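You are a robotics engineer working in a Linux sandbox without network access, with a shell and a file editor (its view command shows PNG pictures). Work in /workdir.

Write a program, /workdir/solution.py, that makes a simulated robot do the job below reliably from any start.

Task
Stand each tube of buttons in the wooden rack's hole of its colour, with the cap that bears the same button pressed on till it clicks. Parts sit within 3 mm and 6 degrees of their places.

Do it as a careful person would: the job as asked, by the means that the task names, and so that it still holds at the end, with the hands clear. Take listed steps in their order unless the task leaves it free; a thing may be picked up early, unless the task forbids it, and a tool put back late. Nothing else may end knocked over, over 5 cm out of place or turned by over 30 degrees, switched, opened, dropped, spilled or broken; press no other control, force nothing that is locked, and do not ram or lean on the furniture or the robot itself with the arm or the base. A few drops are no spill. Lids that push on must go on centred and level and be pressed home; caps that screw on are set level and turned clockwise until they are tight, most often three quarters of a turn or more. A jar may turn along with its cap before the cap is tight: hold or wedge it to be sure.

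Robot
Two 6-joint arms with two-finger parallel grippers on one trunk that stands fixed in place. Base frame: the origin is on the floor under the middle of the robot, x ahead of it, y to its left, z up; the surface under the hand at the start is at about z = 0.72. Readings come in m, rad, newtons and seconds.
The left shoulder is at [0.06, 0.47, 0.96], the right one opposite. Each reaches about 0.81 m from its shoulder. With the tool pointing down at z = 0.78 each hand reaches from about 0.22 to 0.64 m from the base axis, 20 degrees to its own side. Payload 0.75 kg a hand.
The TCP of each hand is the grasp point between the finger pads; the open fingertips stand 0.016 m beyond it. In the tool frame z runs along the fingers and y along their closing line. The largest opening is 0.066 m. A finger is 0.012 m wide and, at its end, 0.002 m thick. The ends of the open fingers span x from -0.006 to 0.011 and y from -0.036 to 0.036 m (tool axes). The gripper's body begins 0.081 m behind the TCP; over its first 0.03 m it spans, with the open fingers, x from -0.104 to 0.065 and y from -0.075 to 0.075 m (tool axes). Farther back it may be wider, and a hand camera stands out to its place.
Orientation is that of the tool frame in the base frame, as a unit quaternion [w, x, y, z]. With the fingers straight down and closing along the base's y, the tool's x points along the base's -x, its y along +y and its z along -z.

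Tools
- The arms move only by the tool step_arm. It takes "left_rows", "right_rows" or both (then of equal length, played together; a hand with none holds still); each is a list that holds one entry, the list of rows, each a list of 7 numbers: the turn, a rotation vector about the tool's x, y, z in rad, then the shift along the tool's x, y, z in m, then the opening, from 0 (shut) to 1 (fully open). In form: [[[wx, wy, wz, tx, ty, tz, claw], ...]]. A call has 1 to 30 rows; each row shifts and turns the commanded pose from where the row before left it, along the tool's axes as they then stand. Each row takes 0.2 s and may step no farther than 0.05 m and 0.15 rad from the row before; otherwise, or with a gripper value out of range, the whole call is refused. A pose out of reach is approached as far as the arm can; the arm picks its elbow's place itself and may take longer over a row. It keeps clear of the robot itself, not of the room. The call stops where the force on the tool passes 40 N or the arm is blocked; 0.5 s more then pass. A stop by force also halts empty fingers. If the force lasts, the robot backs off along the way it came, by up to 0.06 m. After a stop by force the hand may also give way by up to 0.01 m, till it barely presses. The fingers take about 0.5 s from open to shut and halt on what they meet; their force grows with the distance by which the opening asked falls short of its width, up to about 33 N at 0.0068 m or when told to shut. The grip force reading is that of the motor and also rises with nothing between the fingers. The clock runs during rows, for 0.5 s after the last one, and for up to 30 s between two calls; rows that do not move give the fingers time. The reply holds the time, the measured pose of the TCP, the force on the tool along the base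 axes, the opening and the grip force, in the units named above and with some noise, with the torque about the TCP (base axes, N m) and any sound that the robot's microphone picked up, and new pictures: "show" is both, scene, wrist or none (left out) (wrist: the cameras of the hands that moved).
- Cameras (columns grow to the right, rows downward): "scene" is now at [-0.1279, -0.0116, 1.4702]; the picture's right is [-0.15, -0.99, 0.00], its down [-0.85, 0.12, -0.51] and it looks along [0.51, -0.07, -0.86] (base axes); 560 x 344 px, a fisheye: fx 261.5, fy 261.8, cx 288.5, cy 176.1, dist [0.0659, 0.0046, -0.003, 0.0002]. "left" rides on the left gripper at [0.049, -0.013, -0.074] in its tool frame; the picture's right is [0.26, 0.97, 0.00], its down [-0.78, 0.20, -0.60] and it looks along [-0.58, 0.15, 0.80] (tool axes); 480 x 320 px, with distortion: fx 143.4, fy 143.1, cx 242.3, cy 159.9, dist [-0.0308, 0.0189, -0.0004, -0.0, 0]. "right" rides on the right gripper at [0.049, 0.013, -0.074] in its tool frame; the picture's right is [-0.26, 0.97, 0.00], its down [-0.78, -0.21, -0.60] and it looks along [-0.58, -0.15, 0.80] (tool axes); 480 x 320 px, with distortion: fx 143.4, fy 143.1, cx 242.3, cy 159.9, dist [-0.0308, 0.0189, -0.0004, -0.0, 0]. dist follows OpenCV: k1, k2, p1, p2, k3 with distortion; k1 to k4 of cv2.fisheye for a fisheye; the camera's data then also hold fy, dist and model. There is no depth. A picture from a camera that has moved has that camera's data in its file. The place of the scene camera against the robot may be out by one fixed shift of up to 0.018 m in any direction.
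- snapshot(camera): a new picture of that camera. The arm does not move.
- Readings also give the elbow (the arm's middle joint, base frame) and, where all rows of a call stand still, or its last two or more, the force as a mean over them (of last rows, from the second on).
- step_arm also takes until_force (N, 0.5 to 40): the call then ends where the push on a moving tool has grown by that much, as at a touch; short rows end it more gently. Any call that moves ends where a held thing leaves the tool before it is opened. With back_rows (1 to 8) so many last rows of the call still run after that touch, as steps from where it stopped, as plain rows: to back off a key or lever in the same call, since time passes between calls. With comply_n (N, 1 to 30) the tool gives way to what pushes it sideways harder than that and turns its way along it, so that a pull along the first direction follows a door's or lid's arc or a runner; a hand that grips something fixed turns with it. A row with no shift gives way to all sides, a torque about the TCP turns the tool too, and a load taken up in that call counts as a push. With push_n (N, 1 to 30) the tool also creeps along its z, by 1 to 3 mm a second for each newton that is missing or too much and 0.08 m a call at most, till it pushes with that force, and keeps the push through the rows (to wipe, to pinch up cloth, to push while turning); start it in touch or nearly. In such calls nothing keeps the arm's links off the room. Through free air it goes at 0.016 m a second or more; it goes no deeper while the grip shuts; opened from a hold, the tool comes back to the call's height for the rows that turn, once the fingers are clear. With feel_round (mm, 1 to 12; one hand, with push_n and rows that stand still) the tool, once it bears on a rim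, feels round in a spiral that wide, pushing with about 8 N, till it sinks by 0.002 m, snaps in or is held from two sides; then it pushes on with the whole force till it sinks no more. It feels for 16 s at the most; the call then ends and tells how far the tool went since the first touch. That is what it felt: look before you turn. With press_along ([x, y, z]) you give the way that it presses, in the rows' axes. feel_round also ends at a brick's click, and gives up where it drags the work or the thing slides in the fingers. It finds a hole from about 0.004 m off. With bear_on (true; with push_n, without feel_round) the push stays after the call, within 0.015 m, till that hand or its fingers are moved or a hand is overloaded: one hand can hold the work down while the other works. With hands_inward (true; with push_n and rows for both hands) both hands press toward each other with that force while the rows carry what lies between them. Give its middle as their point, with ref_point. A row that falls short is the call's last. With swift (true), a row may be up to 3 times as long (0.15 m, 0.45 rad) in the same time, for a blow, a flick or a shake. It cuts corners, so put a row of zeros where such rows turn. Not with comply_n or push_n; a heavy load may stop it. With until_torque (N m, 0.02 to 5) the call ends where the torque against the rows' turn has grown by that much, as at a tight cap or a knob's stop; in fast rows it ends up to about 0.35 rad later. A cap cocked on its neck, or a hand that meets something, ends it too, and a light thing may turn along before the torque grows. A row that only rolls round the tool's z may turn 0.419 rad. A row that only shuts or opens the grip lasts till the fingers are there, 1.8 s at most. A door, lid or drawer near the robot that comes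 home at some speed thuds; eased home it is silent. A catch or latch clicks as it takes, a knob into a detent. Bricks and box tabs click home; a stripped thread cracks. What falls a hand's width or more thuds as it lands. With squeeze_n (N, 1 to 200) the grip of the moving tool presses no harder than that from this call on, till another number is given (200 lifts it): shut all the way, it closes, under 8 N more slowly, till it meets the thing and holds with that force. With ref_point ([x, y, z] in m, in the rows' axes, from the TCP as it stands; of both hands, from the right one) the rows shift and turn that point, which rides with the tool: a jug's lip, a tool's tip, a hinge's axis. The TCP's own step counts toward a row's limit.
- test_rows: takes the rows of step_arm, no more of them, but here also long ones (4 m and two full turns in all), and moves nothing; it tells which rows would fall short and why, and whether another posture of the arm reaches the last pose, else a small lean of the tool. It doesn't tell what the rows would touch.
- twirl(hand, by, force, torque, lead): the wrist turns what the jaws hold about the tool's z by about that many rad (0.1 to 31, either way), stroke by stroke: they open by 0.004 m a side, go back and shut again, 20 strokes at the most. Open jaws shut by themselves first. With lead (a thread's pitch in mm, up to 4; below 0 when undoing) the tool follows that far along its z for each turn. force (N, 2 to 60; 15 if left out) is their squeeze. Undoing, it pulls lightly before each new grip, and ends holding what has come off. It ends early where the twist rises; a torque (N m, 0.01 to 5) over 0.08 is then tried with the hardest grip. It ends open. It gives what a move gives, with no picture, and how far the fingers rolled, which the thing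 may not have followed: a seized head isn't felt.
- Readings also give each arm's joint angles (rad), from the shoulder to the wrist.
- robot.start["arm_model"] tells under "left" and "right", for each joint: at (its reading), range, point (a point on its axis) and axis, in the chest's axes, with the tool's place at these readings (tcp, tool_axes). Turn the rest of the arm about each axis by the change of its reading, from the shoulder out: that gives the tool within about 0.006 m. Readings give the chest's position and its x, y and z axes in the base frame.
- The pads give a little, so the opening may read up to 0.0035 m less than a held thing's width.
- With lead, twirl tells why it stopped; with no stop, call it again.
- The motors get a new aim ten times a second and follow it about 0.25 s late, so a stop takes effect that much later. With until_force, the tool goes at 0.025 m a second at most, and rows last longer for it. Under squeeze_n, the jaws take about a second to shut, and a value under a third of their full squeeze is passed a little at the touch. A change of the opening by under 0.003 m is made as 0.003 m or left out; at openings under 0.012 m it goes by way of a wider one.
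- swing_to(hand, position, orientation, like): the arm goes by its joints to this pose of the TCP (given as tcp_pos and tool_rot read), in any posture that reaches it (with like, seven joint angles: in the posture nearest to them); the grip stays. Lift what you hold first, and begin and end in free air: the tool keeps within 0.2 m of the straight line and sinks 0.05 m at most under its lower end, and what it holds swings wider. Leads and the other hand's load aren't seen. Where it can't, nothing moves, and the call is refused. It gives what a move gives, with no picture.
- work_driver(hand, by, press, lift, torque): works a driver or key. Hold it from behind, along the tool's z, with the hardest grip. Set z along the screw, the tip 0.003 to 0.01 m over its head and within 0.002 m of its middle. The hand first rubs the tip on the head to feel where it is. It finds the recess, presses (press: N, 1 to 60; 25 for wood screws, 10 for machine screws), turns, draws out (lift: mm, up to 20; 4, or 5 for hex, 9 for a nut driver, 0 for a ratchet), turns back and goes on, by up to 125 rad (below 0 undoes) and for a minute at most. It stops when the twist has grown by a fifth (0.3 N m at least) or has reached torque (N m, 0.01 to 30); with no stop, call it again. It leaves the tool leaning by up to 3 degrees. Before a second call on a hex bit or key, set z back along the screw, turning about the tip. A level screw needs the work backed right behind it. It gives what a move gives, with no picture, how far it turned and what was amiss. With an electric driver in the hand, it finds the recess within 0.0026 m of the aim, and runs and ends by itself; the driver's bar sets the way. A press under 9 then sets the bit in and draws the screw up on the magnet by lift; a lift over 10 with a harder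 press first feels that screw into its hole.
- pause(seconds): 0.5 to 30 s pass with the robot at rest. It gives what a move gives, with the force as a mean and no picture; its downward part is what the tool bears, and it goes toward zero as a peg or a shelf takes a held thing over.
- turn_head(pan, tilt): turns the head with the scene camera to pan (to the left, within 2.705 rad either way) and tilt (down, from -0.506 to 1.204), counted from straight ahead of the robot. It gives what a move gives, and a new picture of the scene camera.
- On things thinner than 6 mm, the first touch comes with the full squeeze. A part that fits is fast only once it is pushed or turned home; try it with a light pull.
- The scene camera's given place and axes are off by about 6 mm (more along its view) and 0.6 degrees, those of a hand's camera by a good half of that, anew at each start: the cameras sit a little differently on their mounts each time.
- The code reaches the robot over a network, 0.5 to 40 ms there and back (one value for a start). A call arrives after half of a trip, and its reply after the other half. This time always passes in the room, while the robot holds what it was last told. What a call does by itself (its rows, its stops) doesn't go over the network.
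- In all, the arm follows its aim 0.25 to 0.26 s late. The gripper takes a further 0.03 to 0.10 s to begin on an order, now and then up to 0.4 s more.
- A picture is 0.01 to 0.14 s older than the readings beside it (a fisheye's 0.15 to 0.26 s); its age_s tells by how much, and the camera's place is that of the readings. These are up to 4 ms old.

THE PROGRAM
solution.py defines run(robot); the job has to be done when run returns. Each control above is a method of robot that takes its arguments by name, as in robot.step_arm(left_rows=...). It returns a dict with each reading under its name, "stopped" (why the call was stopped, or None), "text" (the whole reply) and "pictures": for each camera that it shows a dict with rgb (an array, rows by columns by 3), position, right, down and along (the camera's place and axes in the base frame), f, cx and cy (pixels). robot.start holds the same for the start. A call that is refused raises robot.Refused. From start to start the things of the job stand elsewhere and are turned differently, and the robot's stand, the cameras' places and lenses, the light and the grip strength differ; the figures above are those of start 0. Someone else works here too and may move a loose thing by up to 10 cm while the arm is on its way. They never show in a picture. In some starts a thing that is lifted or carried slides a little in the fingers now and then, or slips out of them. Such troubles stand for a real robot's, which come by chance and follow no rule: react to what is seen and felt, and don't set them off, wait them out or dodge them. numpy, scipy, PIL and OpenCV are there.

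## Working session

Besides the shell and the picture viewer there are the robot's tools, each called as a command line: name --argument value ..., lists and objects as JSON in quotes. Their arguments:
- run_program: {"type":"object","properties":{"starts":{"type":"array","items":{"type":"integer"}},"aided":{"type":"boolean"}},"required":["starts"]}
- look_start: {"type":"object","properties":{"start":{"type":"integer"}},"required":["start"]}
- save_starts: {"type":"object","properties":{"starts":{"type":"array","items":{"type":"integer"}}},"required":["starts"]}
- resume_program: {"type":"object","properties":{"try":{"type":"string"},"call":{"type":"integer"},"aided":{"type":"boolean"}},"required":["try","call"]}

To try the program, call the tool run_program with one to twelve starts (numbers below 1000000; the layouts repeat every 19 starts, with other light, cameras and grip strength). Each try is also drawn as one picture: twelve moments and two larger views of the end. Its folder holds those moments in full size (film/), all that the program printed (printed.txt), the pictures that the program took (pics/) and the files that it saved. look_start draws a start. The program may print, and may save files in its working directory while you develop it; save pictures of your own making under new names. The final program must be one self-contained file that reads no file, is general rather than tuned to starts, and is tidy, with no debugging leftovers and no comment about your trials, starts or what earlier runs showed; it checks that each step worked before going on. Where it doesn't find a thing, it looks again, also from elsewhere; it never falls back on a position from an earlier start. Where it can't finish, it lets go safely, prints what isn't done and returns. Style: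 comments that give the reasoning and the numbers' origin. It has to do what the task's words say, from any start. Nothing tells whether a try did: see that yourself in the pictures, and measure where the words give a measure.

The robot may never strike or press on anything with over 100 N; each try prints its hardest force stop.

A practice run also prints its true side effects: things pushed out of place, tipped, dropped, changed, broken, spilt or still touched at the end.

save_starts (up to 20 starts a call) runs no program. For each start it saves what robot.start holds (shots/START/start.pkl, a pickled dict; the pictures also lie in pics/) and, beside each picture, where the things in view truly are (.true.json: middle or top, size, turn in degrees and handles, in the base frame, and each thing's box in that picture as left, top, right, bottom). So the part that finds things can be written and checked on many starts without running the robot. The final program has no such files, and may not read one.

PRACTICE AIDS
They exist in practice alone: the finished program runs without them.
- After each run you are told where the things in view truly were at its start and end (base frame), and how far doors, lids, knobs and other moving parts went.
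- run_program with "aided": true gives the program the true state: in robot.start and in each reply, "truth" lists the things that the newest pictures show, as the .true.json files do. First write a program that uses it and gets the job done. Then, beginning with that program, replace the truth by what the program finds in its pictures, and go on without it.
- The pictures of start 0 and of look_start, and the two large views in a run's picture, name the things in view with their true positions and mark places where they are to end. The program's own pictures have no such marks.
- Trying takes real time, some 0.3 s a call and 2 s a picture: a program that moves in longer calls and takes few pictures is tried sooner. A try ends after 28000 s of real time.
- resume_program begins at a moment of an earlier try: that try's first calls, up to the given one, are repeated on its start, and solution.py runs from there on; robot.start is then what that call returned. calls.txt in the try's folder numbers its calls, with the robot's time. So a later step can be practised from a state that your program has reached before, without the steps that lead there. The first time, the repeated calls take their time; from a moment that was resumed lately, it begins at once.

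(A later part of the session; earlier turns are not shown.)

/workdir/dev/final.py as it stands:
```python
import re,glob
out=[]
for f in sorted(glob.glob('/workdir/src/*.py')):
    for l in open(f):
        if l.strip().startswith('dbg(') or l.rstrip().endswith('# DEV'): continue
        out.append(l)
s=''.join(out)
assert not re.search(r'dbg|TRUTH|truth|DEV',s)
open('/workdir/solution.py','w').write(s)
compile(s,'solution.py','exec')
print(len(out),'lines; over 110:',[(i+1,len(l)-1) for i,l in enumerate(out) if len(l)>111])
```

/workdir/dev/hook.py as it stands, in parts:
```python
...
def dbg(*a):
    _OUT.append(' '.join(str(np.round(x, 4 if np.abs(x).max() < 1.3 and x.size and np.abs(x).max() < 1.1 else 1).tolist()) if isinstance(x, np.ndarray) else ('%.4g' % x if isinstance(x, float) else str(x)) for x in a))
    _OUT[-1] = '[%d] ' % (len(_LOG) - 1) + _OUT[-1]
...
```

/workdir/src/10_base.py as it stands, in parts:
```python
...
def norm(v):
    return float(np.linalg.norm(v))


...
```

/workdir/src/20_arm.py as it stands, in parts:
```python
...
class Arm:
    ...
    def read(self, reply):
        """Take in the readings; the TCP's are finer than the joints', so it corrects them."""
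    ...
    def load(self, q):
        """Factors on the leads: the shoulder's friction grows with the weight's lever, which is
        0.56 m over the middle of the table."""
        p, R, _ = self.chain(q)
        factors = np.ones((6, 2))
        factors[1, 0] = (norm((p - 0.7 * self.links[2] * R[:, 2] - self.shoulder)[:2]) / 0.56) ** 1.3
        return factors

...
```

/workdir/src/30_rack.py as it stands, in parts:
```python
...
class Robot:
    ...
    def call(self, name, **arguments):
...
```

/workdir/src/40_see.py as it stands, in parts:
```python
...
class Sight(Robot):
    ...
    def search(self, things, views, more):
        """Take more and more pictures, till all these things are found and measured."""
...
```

run_program --starts '[2013,2114,2215,2316,2417,2518,2619,2720,2821,2922,3023,3124]' --aided true

```text
start 2013: the program ran to its end; ended at 630 s after 534 calls; force stops 0; side effects: none; picture: runs/022_start2013/film.png
truly, at the start (base frame, m): tube rack middle [0.452, 0.044, 0.742], turned -91.0 degrees; black button tube middle [0.288, 0.232, 0.76], turned 121.0 degrees; blue button tube middle [0.394, 0.355, 0.76], turned -82.0 degrees; green button tube middle [0.447, 0.347, 0.76], turned -63.0 degrees; yellow button tube middle [0.375, 0.451, 0.76], turned 111.0 degrees; orange button tube middle [0.37, 0.287, 0.76], turned 169.0 degrees; red button tube middle [0.361, 0.008, 0.76], turned 77.0 degrees; pink button tube middle [0.437, 0.277, 0.76], turned -58.0 degrees; black button cap middle [0.515, -0.373, 0.728], turned 30.0 degrees; blue button cap middle [0.357, 0.082, 0.728], turned 65.0 degrees; green button cap middle [0.336, -0.283, 0.728], turned -14.0 degrees; yellow button cap middle [0.296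, 0.148, 0.728], turned 18.0 degrees; orange button cap middle [0.448, -0.205, 0.728], turned 31.0 degrees; red button cap middle [0.41, -0.277, 0.728], turned -146.0 degrees; pink button cap middle [0.363, -0.209, 0.728], turned 50.0 degrees; thread spool middle [0.52, -0.21, 0.741], turned -90.0 degrees
truly, at the end (base frame, m): tube rack middle [0.452, 0.044, 0.742], turned -91.0 degrees; black button tube middle [0.465, 0.2, 0.774], turned 104.0 degrees; blue button tube middle [0.465, 0.149, 0.774], turned -113.0 degrees; green button tube middle [0.464, 0.097, 0.774], turned -119.0 degrees; yellow button tube middle [0.463, 0.045, 0.774], turned 113.0 degrees; orange button tube middle [0.461, -0.007, 0.774], turned -150.0 degrees; red button tube middle [0.46, -0.06, 0.774], turned 65.0 degrees; pink button tube middle [0.458, -0.111, 0.774], turned -69.0 degrees; black button cap middle [0.465, 0.2, 0.812], turned 77.0 degrees; blue button cap middle [0.465, 0.149, 0.812], turned 64.0 degrees; green button cap middle [0.464, 0.097, 0.812], turned 16.0 degrees; yellow button cap middle [0.463, 0.045, 0.812], turned 85.0 degrees; orange button cap middle [0.461, -0.007, 0.812], turned 51.0 degrees; red button cap middle [0.46, -0.06, 0.812], turned -174.0 degrees; pink button cap middle [0.458, -0.111, 0.812], turned 51.0 degrees; thread spool middle [0.535, -0.27, 0.741], turned -90.0 degrees
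truly, parts that move: scale tare button slides from 0 (shut) to 2 (open) mm: -0 at the start, -0 to -0 on the way, -0 at the end
all seven tubes stand capped in their holes

start 2114: the program ran to its end; ended at 708 s after 583 calls; force stops 0; side effects: none; picture: runs/022_start2114/film.png
truly, at the start (base frame, m): tube rack middle [0.538, 0.017, 0.742], turned -89.0 degrees; black button tube middle [0.45, 0.294, 0.76], turned 61.0 degrees; blue button tube middle [0.38, 0.387, 0.76], turned -13.0 degrees; green button tube middle [0.363, -0.13, 0.76], turned 11.0 degrees; yellow button tube middle [0.428, 0.152, 0.76], turned 109.0 degrees; orange button tube middle [0.466, 0.351, 0.76], turned 176.0 degrees; red button tube middle [0.364, -0.075, 0.76], turned 85.0 degrees; pink button tube middle [0.557, 0.387, 0.76], turned -162.0 degrees; black button cap middle [0.381, -0.294, 0.728], turned 23.0 degrees; blue button cap middle [0.419, 0.007, 0.728], turned -159.0 degrees; green button cap middle [0.606, -0.336, 0.728], turned 178.0 degrees; yellow button cap middle [0.429, -0.069, 0.728], turned -96.0 degrees; orange button cap middle [0.469, -0.342, 0.728], turned 101.0 degrees; red button cap middle [0.531, -0.222, 0.728], turned -150.0 degrees; pink button cap middle [0.467, -0.25, 0.728], turned 101.0 degrees; thread spool middle [0.635, -0.27, 0.741], turned -90.0 degrees
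truly, at the end (base frame, m): tube rack middle [0.538, 0.017, 0.742], turned -89.0 degrees; black button tube middle [0.544, 0.173, 0.774], turned 9.0 degrees; blue button tube middle [0.546, 0.121, 0.774], turned -140.0 degrees; green button tube middle [0.547, 0.069, 0.774], turned 48.0 degrees; yellow button tube middle [0.548, 0.017, 0.774], turned 62.0 degrees; orange button tube middle [0.55, -0.034, 0.774], turned 34.0 degrees; red button tube middle [0.55, -0.087, 0.774], turned 25.0 degrees; pink button tube middle [0.552, -0.139, 0.774], turned 142.0 degrees; black button cap middle [0.544, 0.173, 0.812], turned -35.0 degrees; blue button cap middle [0.546, 0.121, 0.812], turned -157.0 degrees; green button cap middle [0.547, 0.069, 0.812], turned -159.0 degrees; yellow button cap middle [0.548, 0.017, 0.812], turned -144.0 degrees; orange button cap middle [0.55, -0.034, 0.812], turned -148.0 degrees; red button cap middle [0.55, -0.087, 0.812], turned -141.0 degrees; pink button cap middle [0.552, -0.139, 0.812], turned 167.0 degrees; thread spool middle [0.635, -0.27, 0.741], turned -90.0 degrees
truly, parts that move: scale tare button slides from 0 (shut) to 2 (open) mm: -0 at the start, -0 to -0 on the way, -0 at the end
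all seven tubes stand capped in their holes

start 2215: the program ran to its end; ended at 654 s after 561 calls; force stops 0; side effects: none; picture: runs/022_start2215/film.png
truly, at the start (base frame, m): tube rack middle [0.391, 0.121, 0.742], turned -89.0 degrees; black button tube middle [0.243, 0.288, 0.76], turned 67.0 degrees; blue button tube middle [0.362, 0.483, 0.76], turned 31.0 degrees; green button tube middle [0.3, 0.297, 0.76], turned -130.0 degrees; yellow button tube middle [0.393, 0.544, 0.76], turned 122.0 degrees; orange button tube middle [0.306, 0.355, 0.76], turned 177.0 degrees; red button tube middle [0.308, 0.126, 0.76], turned 131.0 degrees; pink button tube middle [0.247, 0.356, 0.76], turned -88.0 degrees; black button cap middle [0.244, 0.086, 0.728], turned -68.0 degrees; blue button cap middle [0.27, 0.203, 0.728], turned 37.0 degrees; green button cap middle [0.47, -0.008, 0.728], turned -96.0 degrees; yellow button cap middle [0.304, -0.088, 0.728], turned -42.0 degrees; orange button cap middle [0.236, -0.168, 0.728], turned 38.0 degrees; red button cap middle [0.28, -0.011, 0.728], turned 103.0 degrees; pink button cap middle [0.292, -0.236, 0.728], turned 20.0 degrees; thread spool middle [0.47, -0.11, 0.741], turned -90.0 degrees
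truly, at the end (base frame, m): tube rack middle [0.391, 0.121, 0.742], turned -89.0 degrees; black button tube middle [0.397, 0.277, 0.774], turned 39.0 degrees; blue button tube middle [0.398, 0.225, 0.774], turned -6.0 degrees; green button tube middle [0.399, 0.173, 0.774], turned -135.0 degrees; yellow button tube middle [0.401, 0.12, 0.774], turned 64.0 degrees; orange button tube middle [0.401, 0.069, 0.774], turned 136.0 degrees; red button tube middle [0.403, 0.018, 0.774], turned 145.0 degrees; pink button tube middle [0.404, -0.035, 0.774], turned -52.0 degrees; black button cap middle [0.397, 0.277, 0.812], turned -139.0 degrees; blue button cap middle [0.398, 0.225, 0.812], turned 83.0 degrees; green button cap middle [0.399, 0.173, 0.812], turned -62.0 degrees; yellow button cap middle [0.401, 0.12, 0.812], turned -52.0 degrees; orange button cap middle [0.401, 0.069, 0.812], turned -23.0 degrees; red button cap middle [0.403, 0.018, 0.812], turned 131.0 degrees; pink button cap middle [0.404, -0.035, 0.812], turned -48.0 degrees; sorting tub middle [0.535, 0.47, 0.74], turned -6.0 degrees
truly, parts that move: scale tare button slides from 0 (shut) to 2 (open) mm: -0 at the start, -0 to -0 on the way, -0 at the end
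the black cap is not where it was
all seven tubes stand capped in their holes

start 2316: the program ran to its end; ended at 711 s after 585 calls; force stops 0; side effects: none; picture: runs/022_start2316/film.png
truly, at the start (base frame, m): tube rack middle [0.534, 0.036, 0.742], turned -91.0 degrees; black button tube middle [0.451, 0.203, 0.76], turned 169.0 degrees; blue button tube middle [0.507, 0.438, 0.76], turned -10.0 degrees; green button tube middle [0.632, 0.1, 0.76], turned 168.0 degrees; yellow button tube middle [0.505, 0.361, 0.76], turned -90.0 degrees; orange button tube middle [0.423, 0.291, 0.76], turned -121.0 degrees; red button tube middle [0.412, 0.081, 0.76], turned 35.0 degrees; pink button tube middle [0.598, 0.363, 0.76], turned 92.0 degrees; black button cap middle [0.384, -0.159, 0.728], turned -90.0 degrees; blue button cap middle [0.424, -0.3, 0.728], turned -172.0 degrees; green button cap middle [0.447, -0.151, 0.728], turned 147.0 degrees; yellow button cap middle [0.378, 0.005, 0.728], turned 147.0 degrees; orange button cap middle [0.563, -0.257, 0.728], turned 111.0 degrees; red button cap middle [0.494, -0.345, 0.728], turned 126.0 degrees; pink button cap middle [0.442, -0.01, 0.728], turned -167.0 degrees; thread spool middle [0.62, -0.21, 0.741], turned -90.0 degrees
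truly, at the end (base frame, m): tube rack middle [0.534, 0.036, 0.742], turned -91.0 degrees; black button tube middle [0.547, 0.19, 0.774], turned 173.0 degrees; blue button tube middle [0.546, 0.139, 0.774], turned -130.0 degrees; green button tube middle [0.545, 0.087, 0.774], turned 102.0 degrees; yellow button tube middle [0.543, 0.035, 0.774], turned -13.0 degrees; orange button tube middle [0.543, -0.017, 0.774], turned -65.0 degrees; red button tube middle [0.541, -0.069, 0.774], turned -13.0 degrees; pink button tube middle [0.54, -0.121, 0.774], turned 78.0 degrees; black button cap middle [0.547, 0.19, 0.812], turned -86.0 degrees; blue button cap middle [0.546, 0.139, 0.812], turned 178.0 degrees; green button cap middle [0.545, 0.087, 0.812], turned 177.0 degrees; yellow button cap middle [0.543, 0.035, 0.812], turned -169.0 degrees; orange button cap middle [0.543, -0.017, 0.812], turned 116.0 degrees; red button cap middle [0.541, -0.069, 0.812], turned -120.0 degrees; pink button cap middle [0.54, -0.121, 0.812], turned 178.0 degrees; thread spool middle [0.635, -0.27, 0.741], turned -90.0 degrees
truly, parts that move: scale tare button slides from 0 (shut) to 2 (open) mm: -0 at the start, -0 to -0 on the way, -0 at the end
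all seven tubes stand capped in their holes

start 2417: the program ran to its end; ended at 861 s after 722 calls; force stops 0; side effects: none; picture: runs/022_start2417/film.png
truly, at the start (base frame, m): tube rack middle [0.506, -0.015, 0.742], turned -93.0 degrees; black button tube middle [0.55, 0.279, 0.76], turned 31.0 degrees; blue button tube middle [0.48, 0.327, 0.76], turned 173.0 degrees; green button tube middle [0.32, 0.013, 0.76], turned 63.0 degrees; yellow button tube middle [0.334, 0.295, 0.76], turned 10.0 degrees; orange button tube middle [0.394, -0.084, 0.76], turned -139.0 degrees; red button tube middle [0.482, 0.264, 0.76], turned 136.0 degrees; pink button tube middle [0.467, 0.397, 0.76], turned -171.0 degrees; black button cap middle [0.427, -0.347, 0.728], turned -36.0 degrees; blue button cap middle [0.466, -0.416, 0.728], turned -50.0 degrees; green button cap middle [0.345, -0.404, 0.728], turned -51.0 degrees; yellow button cap middle [0.352, 0.116, 0.728], turned -52.0 degrees; orange button cap middle [0.432, -0.265, 0.728], turned 50.0 degrees; red button cap middle [0.37, -0.179, 0.728], turned -38.0 degrees; pink button cap middle [0.329, -0.258, 0.728], turned -137.0 degrees; thread spool middle [0.57, -0.26, 0.741], turned -90.0 degrees
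truly, at the end (base frame, m): tube rack middle [0.506, -0.015, 0.742], turned -93.0 degrees; black button tube middle [0.525, 0.139, 0.774], turned 17.0 degrees; blue button tube middle [0.522, 0.087, 0.774], turned 170.0 degrees; green button tube middle [0.519, 0.036, 0.774], turned 37.0 degrees; yellow button tube middle [0.517, -0.016, 0.774], turned -26.0 degrees; orange button tube middle [0.513, -0.069, 0.774], turned -115.0 degrees; red button tube middle [0.509, -0.12, 0.774], turned 95.0 degrees; pink button tube middle [0.506, -0.172, 0.774], turned 116.0 degrees; black button cap middle [0.525, 0.139, 0.812], turned 16.0 degrees; blue button cap middle [0.522, 0.087, 0.812], turned 4.0 degrees; green button cap middle [0.519, 0.036, 0.812], turned 154.0 degrees; yellow button cap middle [0.517, -0.016, 0.812], turned -38.0 degrees; orange button cap middle [0.513, -0.069, 0.812], turned 152.0 degrees; red button cap middle [0.509, -0.12, 0.812], turned -73.0 degrees; pink button cap middle [0.506, -0.172, 0.812], turned -107.0 degrees; thread spool middle [0.585, -0.32, 0.741], turned -90.0 degrees
truly, parts that move: scale tare button slides from 0 (shut) to 2 (open) mm: -0 at the start, -0 to -0 on the way, -0 at the end
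no room for the right hand with the green cap
all seven tubes stand capped in their holes

start 2518: the program ran to its end; ended at 653 s after 543 calls; force stops 0; side effects: none; picture: runs/022_start2518/film.png
truly, at the start (base frame, m): tube rack middle [0.394, -0.096, 0.742], turned -90.0 degrees; black button tube middle [0.221, -0.076, 0.76], turned -50.0 degrees; blue button tube middle [0.254, 0.1, 0.76], turned -168.0 degrees; green button tube middle [0.253, 0.153, 0.76], turned -161.0 degrees; yellow button tube middle [0.394, 0.261, 0.76], turned -124.0 degrees; orange button tube middle [0.232, 0.257, 0.76], turned 156.0 degrees; red button tube middle [0.414, 0.184, 0.76], turned -171.0 degrees; pink button tube middle [0.48, -0.008, 0.76], turned 175.0 degrees; black button cap middle [0.458, -0.446, 0.728], turned 24.0 degrees; blue button cap middle [0.225, 0.001, 0.728], turned -175.0 degrees; green button cap middle [0.243, -0.216, 0.728], turned 3.0 degrees; yellow button cap middle [0.381, -0.366, 0.728], turned -92.0 degrees; orange button cap middle [0.26, -0.155, 0.728], turned 144.0 degrees; red button cap middle [0.318, -0.383, 0.728], turned 32.0 degrees; pink button cap middle [0.29, -0.014, 0.728], turned -136.0 degrees; sorting tub lid middle [0.535, 0.125, 0.723], turned -6.0 degrees
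truly, at the end (base frame, m): tube rack middle [0.394, -0.096, 0.742], turned -90.0 degrees; black button tube middle [0.404, 0.059, 0.774], turned -9.0 degrees; blue button tube middle [0.403, 0.008, 0.774], turned 145.0 degrees; green button tube middle [0.403, -0.044, 0.774], turned -128.0 degrees; yellow button tube middle [0.404, -0.096, 0.774], turned 120.0 degrees; orange button tube middle [0.404, -0.148, 0.774], turned 132.0 degrees; red button tube middle [0.403, -0.2, 0.774], turned 167.0 degrees; pink button tube middle [0.403, -0.252, 0.774], turned -157.0 degrees; black button cap middle [0.404, 0.059, 0.812], turned 17.0 degrees; blue button cap middle [0.403, 0.008, 0.812], turned 94.0 degrees; green button cap middle [0.403, -0.044, 0.812], turned -61.0 degrees; yellow button cap middle [0.404, -0.096, 0.812], turned -48.0 degrees; orange button cap middle [0.404, -0.148, 0.812], turned -155.0 degrees; red button cap middle [0.403, -0.2, 0.812], turned 82.0 degrees; pink button cap middle [0.403, -0.252, 0.812], turned -166.0 degrees; thread spool middle [0.485, -0.37, 0.741], turned -90.0 degrees
truly, parts that move: scale tare button slides from 0 (shut) to 2 (open) mm: -0 at the start, -0 to -0 on the way, -0 at the end
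all seven tubes stand capped in their holes

start 2619: the program ran to its end; ended at 581 s after 516 calls; force stops 0; side effects: none; picture: runs/022_start2619/film.png
truly, at the start (base frame, m): tube rack middle [0.429, 0.044, 0.742], turned -88.0 degrees; black button tube middle [0.275, 0.062, 0.76], turned 97.0 degrees; blue button tube middle [0.297, 0.124, 0.76], turned 58.0 degrees; green button tube middle [0.348, -0.056, 0.76], turned 13.0 degrees; yellow button tube middle [0.284, 0.224, 0.76], turned -129.0 degrees; orange button tube middle [0.497, 0.302, 0.76], turned 86.0 degrees; red button tube middle [0.399, 0.41, 0.76], turned 124.0 degrees; pink button tube middle [0.414, 0.298, 0.76], turned -166.0 degrees; black button cap middle [0.288, -0.131, 0.728], turned -30.0 degrees; blue button cap middle [0.288, -0.015, 0.728], turned -165.0 degrees; green button cap middle [0.433, -0.27, 0.728], turned -67.0 degrees; yellow button cap middle [0.325, -0.265, 0.728], turned -161.0 degrees; orange button cap middle [0.45, -0.2, 0.728], turned 82.0 degrees; red button cap middle [0.407, -0.344, 0.728], turned -108.0 degrees; pink button cap middle [0.262, -0.215, 0.728], turned -86.0 degrees; sorting tub lid middle [0.585, 0.225, 0.723], turned -6.0 degrees
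truly, at the end (base frame, m): tube rack middle [0.429, 0.044, 0.742], turned -88.0 degrees; black button tube middle [0.435, 0.2, 0.774], turned 123.0 degrees; blue button tube middle [0.437, 0.148, 0.774], turned 59.0 degrees; green button tube middle [0.439, 0.097, 0.774], turned 4.0 degrees; yellow button tube middle [0.44, 0.045, 0.774], turned -99.0 degrees; orange button tube middle [0.441, -0.007, 0.774], turned 100.0 degrees; red button tube middle [0.442, -0.059, 0.774], turned 110.0 degrees; pink button tube middle [0.443, -0.111, 0.774], turned 133.0 degrees; black button cap middle [0.435, 0.2, 0.812], turned -27.0 degrees; blue button cap middle [0.437, 0.148, 0.812], turned -140.0 degrees; green button cap middle [0.439, 0.097, 0.812], turned 36.0 degrees; yellow button cap middle [0.44, 0.045, 0.812], turned 155.0 degrees; orange button cap middle [0.441, -0.007, 0.812], turned 98.0 degrees; red button cap middle [0.442, -0.059, 0.812], turned -141.0 degrees; pink button cap middle [0.443, -0.111, 0.812], turned -35.0 degrees; thread spool middle [0.535, -0.27, 0.741], turned -90.0 degrees
truly, parts that move: scale tare button slides from 0 (shut) to 2 (open) mm: -0 at the start, -0 to -0 on the way, -0 at the end
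all seven tubes stand capped in their holes

start 2720: the program ran to its end; ended at 776 s after 620 calls; force stops 0; side effects: none; picture: runs/022_start2720/film.png
truly, at the start (base frame, m): tube rack middle [0.56, -0.078, 0.742], turned -94.0 degrees; black button tube middle [0.463, 0.099, 0.76], turned -22.0 degrees; blue button tube middle [0.41, 0.064, 0.76], turned -99.0 degrees; green button tube middle [0.445, 0.006, 0.76], turned 167.0 degrees; yellow button tube middle [0.471, 0.308, 0.76], turned 16.0 degrees; orange button tube middle [0.588, 0.161, 0.76], turned -64.0 degrees; red button tube middle [0.407, 0.167, 0.76], turned -32.0 degrees; pink button tube middle [0.464, 0.227, 0.76], turned -116.0 degrees; black button cap middle [0.43, -0.397, 0.728], turned 9.0 degrees; blue button cap middle [0.378, -0.039, 0.728], turned -147.0 degrees; green button cap middle [0.539, -0.391, 0.728], turned -140.0 degrees; yellow button cap middle [0.401, -0.192, 0.728], turned 2.0 degrees; orange button cap middle [0.462, -0.329, 0.728], turned -179.0 degrees; red button cap middle [0.493, -0.467, 0.728], turned 124.0 degrees; pink button cap middle [0.431, -0.253, 0.728], turned -170.0 degrees; thread spool middle [0.62, -0.31, 0.741], turned -90.0 degrees
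truly, at the end (base frame, m): tube rack middle [0.56, -0.078, 0.742], turned -94.0 degrees; black button tube middle [0.581, 0.077, 0.774], turned 10.0 degrees; blue button tube middle [0.577, 0.025, 0.774], turned -15.0 degrees; green button tube middle [0.574, -0.027, 0.774], turned 127.0 degrees; yellow button tube middle [0.57, -0.078, 0.774], turned -118.0 degrees; orange button tube middle [0.565, -0.13, 0.774], turned -113.0 degrees; red button tube middle [0.562, -0.182, 0.774], turned -60.0 degrees; pink button tube middle [0.557, -0.233, 0.774], turned 172.0 degrees; black button cap middle [0.581, 0.077, 0.812], turned 75.0 degrees; blue button cap middle [0.577, 0.025, 0.812], turned -100.0 degrees; green button cap middle [0.574, -0.027, 0.812], turned -124.0 degrees; yellow button cap middle [0.57, -0.078, 0.812], turned -31.0 degrees; orange button cap middle [0.565, -0.13, 0.812], turned 165.0 degrees; red button cap middle [0.562, -0.182, 0.812], turned 139.0 degrees; pink button cap middle [0.557, -0.233, 0.812], turned -160.0 degrees; thread spool middle [0.635, -0.37, 0.741], turned -90.0 degrees
truly, parts that move: scale tare button slides from 0 (shut) to 2 (open) mm: -0 at the start, -0 to -0 on the way, -0 at the end
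the black cap is not where it was
all seven tubes stand capped in their holes

start 2821: the program ran to its end; ended at 633 s after 545 calls; force stops 0; side effects: none; picture: runs/022_start2821/film.png
truly, at the start (base frame, m): tube rack middle [0.445, 0.12, 0.742], turned -90.0 degrees; black button tube middle [0.357, 0.097, 0.76], turned 3.0 degrees; blue button tube middle [0.301, 0.455, 0.76], turned 23.0 degrees; green button tube middle [0.461, 0.359, 0.76], turned 110.0 degrees; yellow button tube middle [0.256, 0.251, 0.76], turned -116.0 degrees; orange button tube middle [0.528, 0.173, 0.76], turned -154.0 degrees; red button tube middle [0.364, 0.269, 0.76], turned 96.0 degrees; pink button tube middle [0.49, 0.551, 0.76], turned -138.0 degrees; black button cap middle [0.299, -0.17, 0.728], turned -101.0 degrees; blue button cap middle [0.345, -0.016, 0.728], turned 49.0 degrees; green button cap middle [0.461, -0.135, 0.728], turned -46.0 degrees; yellow button cap middle [0.304, 0.338, 0.728], turned -66.0 degrees; orange button cap middle [0.351, -0.255, 0.728], turned 31.0 degrees; red button cap middle [0.276, -0.256, 0.728], turned -39.0 degrees; pink button cap middle [0.318, 0.193, 0.728], turned 69.0 degrees; sorting tub lid middle [0.585, 0.325, 0.723], turned -6.0 degrees
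truly, at the end (base frame, m): tube rack middle [0.445, 0.12, 0.742], turned -90.0 degrees; black button tube middle [0.455, 0.277, 0.774], turned 30.0 degrees; blue button tube middle [0.455, 0.224, 0.774], turned -34.0 degrees; green button tube middle [0.454, 0.172, 0.774], turned 103.0 degrees; yellow button tube middle [0.456, 0.12, 0.774], turned -140.0 degrees; orange button tube middle [0.454, 0.068, 0.774], turned -167.0 degrees; red button tube middle [0.454, 0.016, 0.774], turned 96.0 degrees; pink button tube middle [0.456, -0.036, 0.774], turned -140.0 degrees; black button cap middle [0.455, 0.277, 0.812], turned -103.0 degrees; blue button cap middle [0.455, 0.224, 0.812], turned 46.0 degrees; green button cap middle [0.454, 0.172, 0.812], turned -63.0 degrees; yellow button cap middle [0.456, 0.12, 0.812], turned -124.0 degrees; orange button cap middle [0.454, 0.068, 0.812], turned 138.0 degrees; red button cap middle [0.454, 0.016, 0.812], turned -75.0 degrees; pink button cap middle [0.456, -0.036, 0.812], turned 109.0 degrees; sorting tub middle [0.585, 0.47, 0.74], turned -6.0 degrees
truly, parts that move: scale tare button slides from 0 (shut) to 2 (open) mm: -0 at the start, -0 to -0 on the way, -0 at the end
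all seven tubes stand capped in their holes

start 2922: the program ran to its end; ended at 705 s after 580 calls; force stops 0; side effects: none; picture: runs/022_start2922/film.png
truly, at the start (base frame, m): tube rack middle [0.503, -0.032, 0.742], turned -86.0 degrees; black button tube middle [0.33, 0.006, 0.76], turned 125.0 degrees; blue button tube middle [0.409, 0.274, 0.76], turned -74.0 degrees; green button tube middle [0.34, 0.354, 0.76], turned 74.0 degrees; yellow button tube middle [0.39, 0.169, 0.76], turned -163.0 degrees; orange button tube middle [0.382, -0.06, 0.76], turned 15.0 degrees; red button tube middle [0.307, 0.276, 0.76], turned -59.0 degrees; pink button tube middle [0.439, 0.21, 0.76], turned 180.0 degrees; black button cap middle [0.356, -0.296, 0.728], turned -71.0 degrees; blue button cap middle [0.398, -0.169, 0.728], turned 87.0 degrees; green button cap middle [0.493, -0.288, 0.728], turned -28.0 degrees; yellow button cap middle [0.401, 0.05, 0.728], turned 67.0 degrees; orange button cap middle [0.365, -0.388, 0.728], turned 150.0 degrees; red button cap middle [0.533, -0.38, 0.728], turned 77.0 degrees; pink button cap middle [0.33, -0.137, 0.728], turned -37.0 degrees; sorting tub lid middle [0.635, 0.175, 0.723], turned -6.0 degrees
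truly, at the end (base frame, m): tube rack middle [0.503, -0.032, 0.742], turned -86.0 degrees; black button tube middle [0.5, 0.124, 0.774], turned 148.0 degrees; blue button tube middle [0.504, 0.073, 0.774], turned -73.0 degrees; green button tube middle [0.51, 0.021, 0.774], turned -39.0 degrees; yellow button tube middle [0.513, -0.031, 0.774], turned 161.0 degrees; orange button tube middle [0.516, -0.084, 0.774], turned -25.0 degrees; red button tube middle [0.521, -0.134, 0.774], turned -31.0 degrees; pink button tube middle [0.525, -0.186, 0.774], turned 127.0 degrees; black button cap middle [0.5, 0.124, 0.812], turned -27.0 degrees; blue button cap middle [0.504, 0.073, 0.812], turned 35.0 degrees; green button cap middle [0.51, 0.021, 0.812], turned -33.0 degrees; yellow button cap middle [0.513, -0.031, 0.812], turned 69.0 degrees; orange button cap middle [0.516, -0.084, 0.812], turned 114.0 degrees; red button cap middle [0.521, -0.134, 0.812], turned 147.0 degrees; pink button cap middle [0.525, -0.186, 0.812], turned -26.0 degrees; thread spool middle [0.585, -0.32, 0.741], turned -90.0 degrees
truly, parts that move: scale tare button slides from 0 (shut) to 2 (open) mm: -0 at the start, -0 to -0 on the way, -0 at the end
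the blue cap is not where it was
all seven tubes stand capped in their holes

start 3023: the program ran to its end; ended at 705 s after 616 calls; force stops 0; side effects: none; picture: runs/022_start3023/film.png
truly, at the start (base frame, m): tube rack middle [0.445, 0.02, 0.742], turned -90.0 degrees; black button tube middle [0.267, 0.17, 0.76], turned 67.0 degrees; blue button tube middle [0.342, -0.046, 0.76], turned -112.0 degrees; green button tube middle [0.466, 0.446, 0.76], turned 42.0 degrees; yellow button tube middle [0.527, 0.118, 0.76], turned -109.0 degrees; orange button tube middle [0.412, 0.263, 0.76], turned 66.0 degrees; red button tube middle [0.347, 0.297, 0.76], turned 38.0 degrees; pink button tube middle [0.346, 0.229, 0.76], turned 89.0 degrees; black button cap middle [0.347, 0.026, 0.728], turned -30.0 degrees; blue button cap middle [0.243, -0.061, 0.728], turned 61.0 degrees; green button cap middle [0.431, -0.231, 0.728], turned 89.0 degrees; yellow button cap middle [0.368, -0.241, 0.728], turned 136.0 degrees; orange button cap middle [0.525, -0.332, 0.728], turned -39.0 degrees; red button cap middle [0.358, -0.325, 0.728], turned 146.0 degrees; pink button cap middle [0.311, -0.16, 0.728], turned -37.0 degrees; thread spool middle [0.52, -0.21, 0.741], turned -90.0 degrees
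truly, at the end (base frame, m): tube rack middle [0.445, 0.02, 0.742], turned -90.0 degrees; black button tube middle [0.456, 0.175, 0.774], turned 55.0 degrees; blue button tube middle [0.454, 0.123, 0.774], turned -92.0 degrees; green button tube middle [0.455, 0.072, 0.774], turned -74.0 degrees; yellow button tube middle [0.454, 0.02, 0.774], turned -121.0 degrees; orange button tube middle [0.455, -0.032, 0.774], turned 76.0 degrees; red button tube middle [0.455, -0.083, 0.774], turned 91.0 degrees; pink button tube middle [0.455, -0.135, 0.774], turned 57.0 degrees; black button cap middle [0.456, 0.175, 0.812], turned -25.0 degrees; blue button cap middle [0.454, 0.123, 0.812], turned 121.0 degrees; green button cap middle [0.455, 0.072, 0.812], turned 95.0 degrees; yellow button cap middle [0.454, 0.02, 0.812], turned -119.0 degrees; orange button cap middle [0.455, -0.032, 0.812], turned -23.0 degrees; red button cap middle [0.455, -0.083, 0.812], turned 107.0 degrees; pink button cap middle [0.455, -0.135, 0.812], turned -5.0 degrees; thread spool middle [0.535, -0.27, 0.741], turned -90.0 degrees
truly, parts that move: scale tare button slides from 0 (shut) to 2 (open) mm: -0 at the start, -0 to -0 on the way, -0 at the end
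the pink cap is not where it was
the red cap does not go in
all seven tubes stand capped in their holes

start 3124: the program ran to its end; ended at 706 s after 551 calls; force stops 0; side effects: none; picture: runs/022_start3124/film.png
truly, at the start (base frame, m): tube rack middle [0.553, 0.063, 0.742], turned -91.0 degrees; black button tube middle [0.46, 0.008, 0.76], turned -115.0 degrees; blue button tube middle [0.455, 0.105, 0.76], turned 139.0 degrees; green button tube middle [0.47, 0.216, 0.76], turned -56.0 degrees; yellow button tube middle [0.41, 0.371, 0.76], turned 164.0 degrees; orange button tube middle [0.375, 0.265, 0.76], turned 166.0 degrees; red button tube middle [0.483, 0.301, 0.76], turned 92.0 degrees; pink button tube middle [0.384, 0.067, 0.76], turned -18.0 degrees; black button cap middle [0.42, -0.28, 0.728], turned -46.0 degrees; blue button cap middle [0.426, -0.344, 0.728], turned 0.0 degrees; green button cap middle [0.558, -0.215, 0.728], turned 162.0 degrees; yellow button cap middle [0.463, -0.086, 0.728], turned 71.0 degrees; orange button cap middle [0.533, -0.321, 0.728], turned -23.0 degrees; red button cap middle [0.464, -0.163, 0.728], turned -28.0 degrees; pink button cap middle [0.49, -0.253, 0.728], turned 165.0 degrees; thread spool middle [0.62, -0.21, 0.741], turned -90.0 degrees
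truly, at the end (base frame, m): tube rack middle [0.553, 0.063, 0.742], turned -91.0 degrees; black button tube middle [0.564, 0.218, 0.774], turned -108.0 degrees; blue button tube middle [0.564, 0.166, 0.774], turned 150.0 degrees; green button tube middle [0.563, 0.114, 0.774], turned -60.0 degrees; yellow button tube middle [0.562, 0.062, 0.774], turned -172.0 degrees; orange button tube middle [0.562, 0.01, 0.774], turned -114.0 degrees; red button tube middle [0.561, -0.042, 0.774], turned 142.0 degrees; pink button tube middle [0.56, -0.094, 0.774], turned -40.0 degrees; black button cap middle [0.564, 0.218, 0.812], turned 44.0 degrees; blue button cap middle [0.564, 0.166, 0.812], turned 15.0 degrees; green button cap middle [0.563, 0.114, 0.812], turned -172.0 degrees; yellow button cap middle [0.562, 0.062, 0.812], turned 57.0 degrees; orange button cap middle [0.562, 0.01, 0.812], turned 79.0 degrees; red button cap middle [0.561, -0.042, 0.812], turned 50.0 degrees; pink button cap middle [0.56, -0.094, 0.812], turned -125.0 degrees; thread spool middle [0.635, -0.27, 0.741], turned -90.0 degrees
truly, parts that move: scale tare button slides from 0 (shut) to 2 (open) mm: -0 at the start, -0 to -0 on the way, -0 at the end
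the black cap is not where it was
all seven tubes stand capped in their holes
```

```bash
cd /workdir && cp -r src dev/src_022 && python3 dev/final.py && python3 dev/s1.py 022_start2417 | tr '|' '\n' | grep "C " | cut -c1-700; python3 dev/s1.py 022_start3023 | tr '|' '\n' | grep "C " | cut -c1-500; n=$(grep -n "PLAN red cap" runs/022_start3023/dbg.txt | head -1 | cut -d: -f1); tail -n +$n runs/022_start3023/dbg.txt | head -30 | cut -c1-130
```

```text
1729 lines; over 110: []
 [358]pinC r0: h....ppppppp 
 [422]yelC r0.6: h.... H[447]([0,0,2] -0.10 2.2/2.4 [0,-2,0]/3)pppppS22 
 [458]blaC r0.1>: a(0.90 0.99 e3.1) 
 [514]bluC r0.1>: a(0.88 0.99 e3.0) a(0.81 0.98 e3.0) H[525]([0,0,0] 0.00 3.8/3.8 norack [-4,0,1]/0) H[527]([0,0,0] 0.00 3.2/3.2 norack [-4,1,1]/1) 
 [574]greC r0.7: a(0.77 0.90 e4.1) a(0.59 0.86 e3.7) a(0.48 0.88 e4.5) H[585]([0,0,0] 0.00 3.0/3.2 norack [-3,2,1]/0) H[587]([5,1,-2] 0.00 2.7/2.7 norack [-2,7,0]/3) H[590]([0,0,0] 0.00 1.8/1.5 [2,4,-2]/3) h..... H[601]([0,0,0] 0.00 2.0/2.1 [2,3,-2]/2) h.... H[608]([0,0,0] 0.00 1.5/2.5 [3,3,-2]/6) h...... H[618]([0,0,0] 0.00 1.6/2.1 [2,3,-2]/7) h..... H[631]([0,0,0] 0.00 1.6/2.0 [3,3,-2]/6) h...... H[640]([0,0,0] 0.00 0.7/2.1 [3,3,-2]/12) h....... H[653]([3,0,-4] 0.29 2.1/2.3 [3,6,-3]/17) !!no room for the right hand with the green cap [654] recover 0.0355 T[2.8,5.4,-3.8]/17 H[657]([0,0,0] 0.00 2.2/2.2 norack [7,1,0]/2) 
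 [663]greC l0.6: h..... h.......ppS16
 [248]pinC r0.1: a(0.10 0 e75.7) !!the pink cap is not where it was 
 [324]redC r0.2: H[342]([4,0,-5] 0.12 1.9/2.7 [-1,4,-3]/0) H[345]([0,0,0] 0.00 2.4/2.5 [2,3,-3]/6) h..... H[354]([0,0,0] 0.00 2.1/2.2 [2,3,-3]/0) h..... H[363]([0,-1,0] 0.00 1.5/1.5 [1,4,-3]/2) h....... H[373]([0,0,0] 0.00 1.8/2.2 [1,4,-2]/8) h....... H[384]([0,0,1] 0.00 1.5/2.7 [0,4,-2]/10) h....... H[394]([0,0,0] 0.00 1.4/2.3 [1,3,-1]/11) h........ h...... h..... !!the red cap does not go in [427] recover 0.0358 T[0.1,2.6,-1.5]/1 
[324] PLAN red cap right 0.4334 0.2 None [0.3578, -0.3298]
[326] again red cap [0.9, 1.5, -0.6] 0.7596 0.9627 T[-0.5,-0.2,0.6]/0
[331] again red cap [0.5, 0.2, -1.3] 0.8413 0.8823 T[-1.2,-0.5,1.3]/0
[338] again red cap [-0.252, -0.2288, -0.9157] 0.7676 0.8575 T[-1.0,-0.3,0.9]/0
[340] held red cap [0.0872, -0.0076, 0.0157] 0 sup 3.514 3.873 True T[-1.3,-0.2,1.4]/0
[342] held red cap [3.8, 0.5, -4.7] 0.1159 sup 1.94 2.768 True T[-0.6,4.1,-2.6]/0
[345] held red cap [-0.2192, 0.3957, 0.0637] 0 sup 2.439 2.574 True T[1.8,3.3,-3.1]/6
[347] hover [-0.2659, 0.7275, 0.2196]
[348] feel [0.5, 1.4, -0.2] [2.2, 1.5, 8.1] 
[349] feel [-0.3, 0.8, -1.3] [8.1, 6.6, 9.4] 
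[350] feel [-0.5, 1.2, -1.4] [2.1, 1.2, 9.0] 
[351] feel [-0.8, 0.7, -1.7] [-8.0, -5.8, 7.7] 
[352] feel [-0.8, 0.8, -1.6] [2.6, 4.0, 13.1] 
[354] held red cap [-0.4571, -0.1216, 0.1228] 0 sup 2.194 2.236 True T[1.9,2.8,-3.0]/0
[356] hover [-1.0436, 0.4468, -0.7175]
[357] feel [-0.9, 1.0, -1.6] [2.1, 1.6, 8.0] 
[358] feel [-0.5, 1.3, -1.7] [1.8, 0.9, 9.1] 
[359] feel [-0.3, 1.5, -1.7] [-3.8, -1.2, 7.0] 
[360] feel [-0.7, 0.8, -2.0] [-9.8, -6.4, 7.9] 
[361] feel [-0.7, -0.3, -2.0] [-9.6, -6.5, 10.2] 
[363] held red cap [0.1475, -0.7622, 0.3073] 0 sup 1.508 1.583 True T[1.4,3.5,-2.9]/2
[364] hover [0.9062, -0.2594, 0.9988]
[365] feel [0.6, -0.1, -1.1] [-0.7, -0.6, 5.7] 
[366] feel [0.9, 1.0, -2.9] [5.0, 4.2, 9.3] 
[367] feel [1.0, 0.9, -3.0] [4.6, 2.4, 9.4] 
[368] feel [0.5, 0.8, -3.1] [0.3, 0.2, 7.8] 
[369] feel [0.4, 0.7, -3.1] [0.7, 0.6, 8.4] 
[370] feel [0.7, -0.2, -3.9] [3.9, 2.4, 10.0] 
[371] feel [0.6, -0.1, -3.9] [0.3, 0.1, 11.2] 
[373] held red cap [0.1857, -0.2567, 0.0603] 0 sup 1.891 2.216 True T[1.4,4.0,-2.5]/8
```

```bash
cd /workdir && cat > /tmp/sl.py <<'E'
import glob,re,json,numpy as np
for f in sorted(glob.glob('runs/01[4-8]*/dbg.txt')+glob.glob('runs/022*/dbg.txt')):
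    entered=False
    for l in open(f):
        w=l.split()
        if len(w)<2: continue
        if w[1]=='PLAN': entered=False;lean=w[6];prev=''
        if w[1]=='hover': entered=True
        if w[1]=='held' and not entered:
            v=np.array(json.loads(re.findall(r'(\[[-\d][^\]\[]*,[^\]\[]*\])',l)[0]))
            if np.linalg.norm(v)>2.6: print(f[5:-8],w[0],w[3],'lean',lean,np.round(v).astype(int).tolist(),w[7][:5],w[9][:3],w[10][:3],prev,'->',w[-1])
            prev=w[-1]
E
python3 /tmp/sl.py; python3 - <<'E'
import pickle,numpy as np,cv2
ims=[]
for run,idx in (('022_start3023',(340,342,345)),('022_start2417',(585,587,590))):
    L=pickle.load(open(f'/workdir/runs/{run}/log.pkl','rb'))
    ims.append(np.hstack([cv2.resize(list(L[i][2]['pictures'].values())[0]['rgb'][90:210,170:310],None,fx=3,fy=3,interpolation=cv2.INTER_CUBIC) for i in idx]))
cv2.imwrite('/workdir/view/a.png',np.vstack(ims)[...,::-1])
E
```

```text
014_start12 [240] tube lean 0.5 [-5, 1, -2] 0 5.0 5.0  -> T[0.2,0.1,-0.7]/1
014_start33 [330] cap lean 0.4 [0, 0, 3] -0.07 3.4 3.8 T[-0.4,0.8,0.7]/0 -> T[0.0,0.4,0.6]/2
014_start33 [522] cap lean 0.3 [0, 0, 5] 0 2.9 2.9 T[-0.2,0.6,-4.7]/1 -> T[0.4,0.6,-0.4]/2
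014_start35 [205] tube lean 0.5 [-2, 0, 4] 0 4.3 4.3 T[3.3,0.9,0.3]/0 -> T[1.8,3.4,-0.0]/1
014_start35 [208] tube lean 0.5 [2, 0, -1] 0 4.2 5.3 T[1.8,3.4,-0.0]/1 -> T[-0.9,0.8,0.3]/1
016_start13 [170] tube lean 0.6 [0, 0, 3] 0 4.8 4.9 T[1.9,2.5,-3.0]/1 -> T[1.6,0.4,-1.4]/1
016_start41 [262] tube lean 0.8 [0, -1, -7] 0.120 4.8 4.8 T[-1.0,0.9,2.0]/0 -> T[-1.6,0.6,-1.6]/1
016_start41 [321] tube lean 0.8 [-3, 1, -4] 0.089 3.6 4.0  -> T[1.8,-0.3,-2.0]/0
016_start41 [410] cap lean 0.3 [2, 0, 2] 0 2.5 2.5 T[-3.9,0.4,1.2]/1 -> T[-1.0,0.8,0.6]/1
016_start49 [241] tube lean 0.4 [2, 0, 10] 0 4.3 4.2 T[-0.1,0.0,0.3]/1 -> T[1.1,0.9,1.6]/0
017_start205 [170] tube lean 0.5 [-1, 0, 6] -0.05 4.8 5.1 T[-2.0,-0.9,-0.1]/1 -> T[-0.3,-0.6,-0.6]/3
017_start811 [443] cap lean 0.4 [2, 0, 2] 0.068 2.2 2.4 T[1.4,-0.6,0.6]/1 -> T[0.5,0.6,0.4]/4
018_start1001 [76] tube lean 0.5 [2, 0, 3] 0 4.6 4.7 T[-0.0,1.2,-0.8]/0 -> T[-0.8,2.1,-0.5]/1
018_start1004 [70] tube lean 0.4 [-2, 0, -2] 0 5.4 5.2  -> T[-0.4,1.2,-0.3]/0
018_start1007 [237] tube lean 0.7 [2, 0, -1] 0 4.9 5.0  -> T[0.0,1.1,-0.6]/0
022_start2417 [587] cap lean 0.7 [5, 1, -2] 0 2.7 2.7 T[-3.3,1.5,1.1]/0 -> T[-2.4,7.0,-0.2]/3
022_start2518 [271] tube lean 0.3 [-2, 0, -3] 0 5.4 5.5  -> T[-0.2,-0.5,-0.7]/0
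022_start2619 [78] tube lean 0.4 [1, 0, 4] 0 5.4 5.4 T[-0.7,1.4,-0.3]/1 -> T[1.4,0.5,-0.9]/1
022_start3023 [342] cap lean 0.2 [4, 0, -5] 0.115 1.9 2.7 T[-1.3,-0.2,1.4]/0 -> T[-0.6,4.1,-2.6]/0
```

View /workdir/view/a.png

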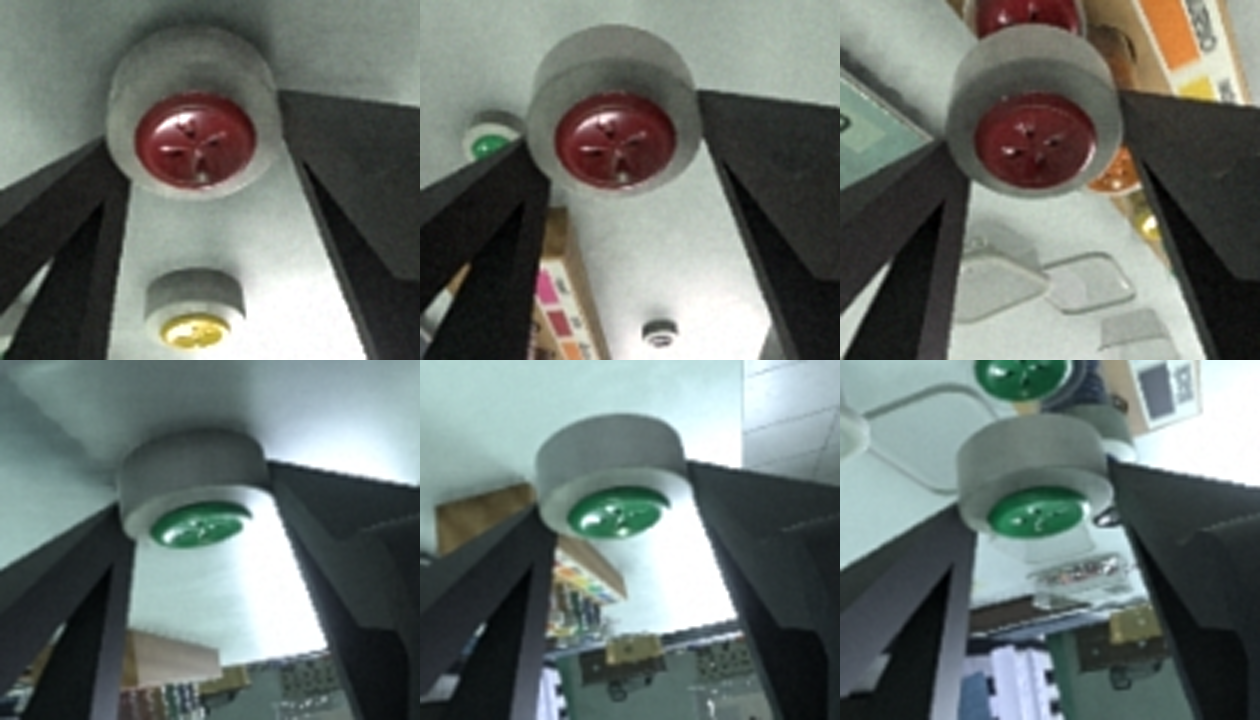

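```bash
cd /workdir && cat > dev/cap_held.py <<'E'
"""Replay a logged run with src_022 and save the inputs of each see_held call."""
import sys,pickle,glob,re,json,numpy as np
src=''.join(open(f).read() for f in sorted(glob.glob('/workdir/dev/src_022/*.py')))+open('/workdir/dev/hook.py').read()
for run in sys.argv[1:]:
    G={'__name__':'m'}; exec(compile(src,'s','exec'),G)
    L=pickle.load(open(f'/workdir/runs/{run}/log.pkl','rb'))
    class Mock:
        start=L[0][2]; i=0
        class Refused(Exception): pass
        def __getattr__(s,n):
            def g(**k):
                Mock.i+=1; assert L[Mock.i][0]==n,(Mock.i,n); return L[Mock.i][2]
            return g
    out=[]; old=G['Sight'].see_held
    def see(self):
        h=self.hold; b=h.foot.copy(),h.lean; v=old(self)
        m=re.search(r'T(\[.*?\])/(\S+)',G['_OUT'][-1])
        out.append(dict(run=run,i=Mock.i,kind=h.thing.kind,index=h.thing.index,before=b,after=(h.foot.copy(),h.lean),
            T=np.array(json.loads(m.group(1)))*1e-3 if m else None,tilt=m and m.group(2),lens=v.lens,c=v.c,R=v.R,free=np.packbits(v.free),tcp=v.tcp,tool=v.tool,rack=v.shows_rack,
            tint=np.float16(v.tint),hue=np.float16(v.hue),hold=id(h),n=len([1 for l in G['_OUT'] if ' PLAN ' in l]),entered=' hover ' in '\n'.join(G['_OUT']).rsplit(' PLAN ',1)[-1]))
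        return v
    G['Sight'].see_held=see
    try: G['_run'](G['_Rec'](Mock()))
    except (AssertionError,IndexError) as e: print('diverged',run,e)
    pickle.dump(out,open(f'/workdir/dev/held_{run}.pkl','wb')); print(run,len(out),flush=True)
E
R=($(ls runs | grep ^022_)); export OMP_NUM_THREADS=1 OPENBLAS_NUM_THREADS=1
(python3 dev/cap_held.py ${R[@]:0:6} > /tmp/c1.txt 2>&1 &) ; python3 dev/cap_held.py ${R[@]:6:6} > /tmp/c2.txt 2>&1; sleep 20; grep -h "^022\|diverged\|Error" /tmp/c1.txt /tmp/c2.txt
```

```text
022_start2013 65
022_start2114 68
022_start2215 60
022_start2316 68
022_start2417 82
022_start2619 57
022_start2720 72
022_start2821 60
022_start2922 68
022_start3023 71
022_start3124 65
```

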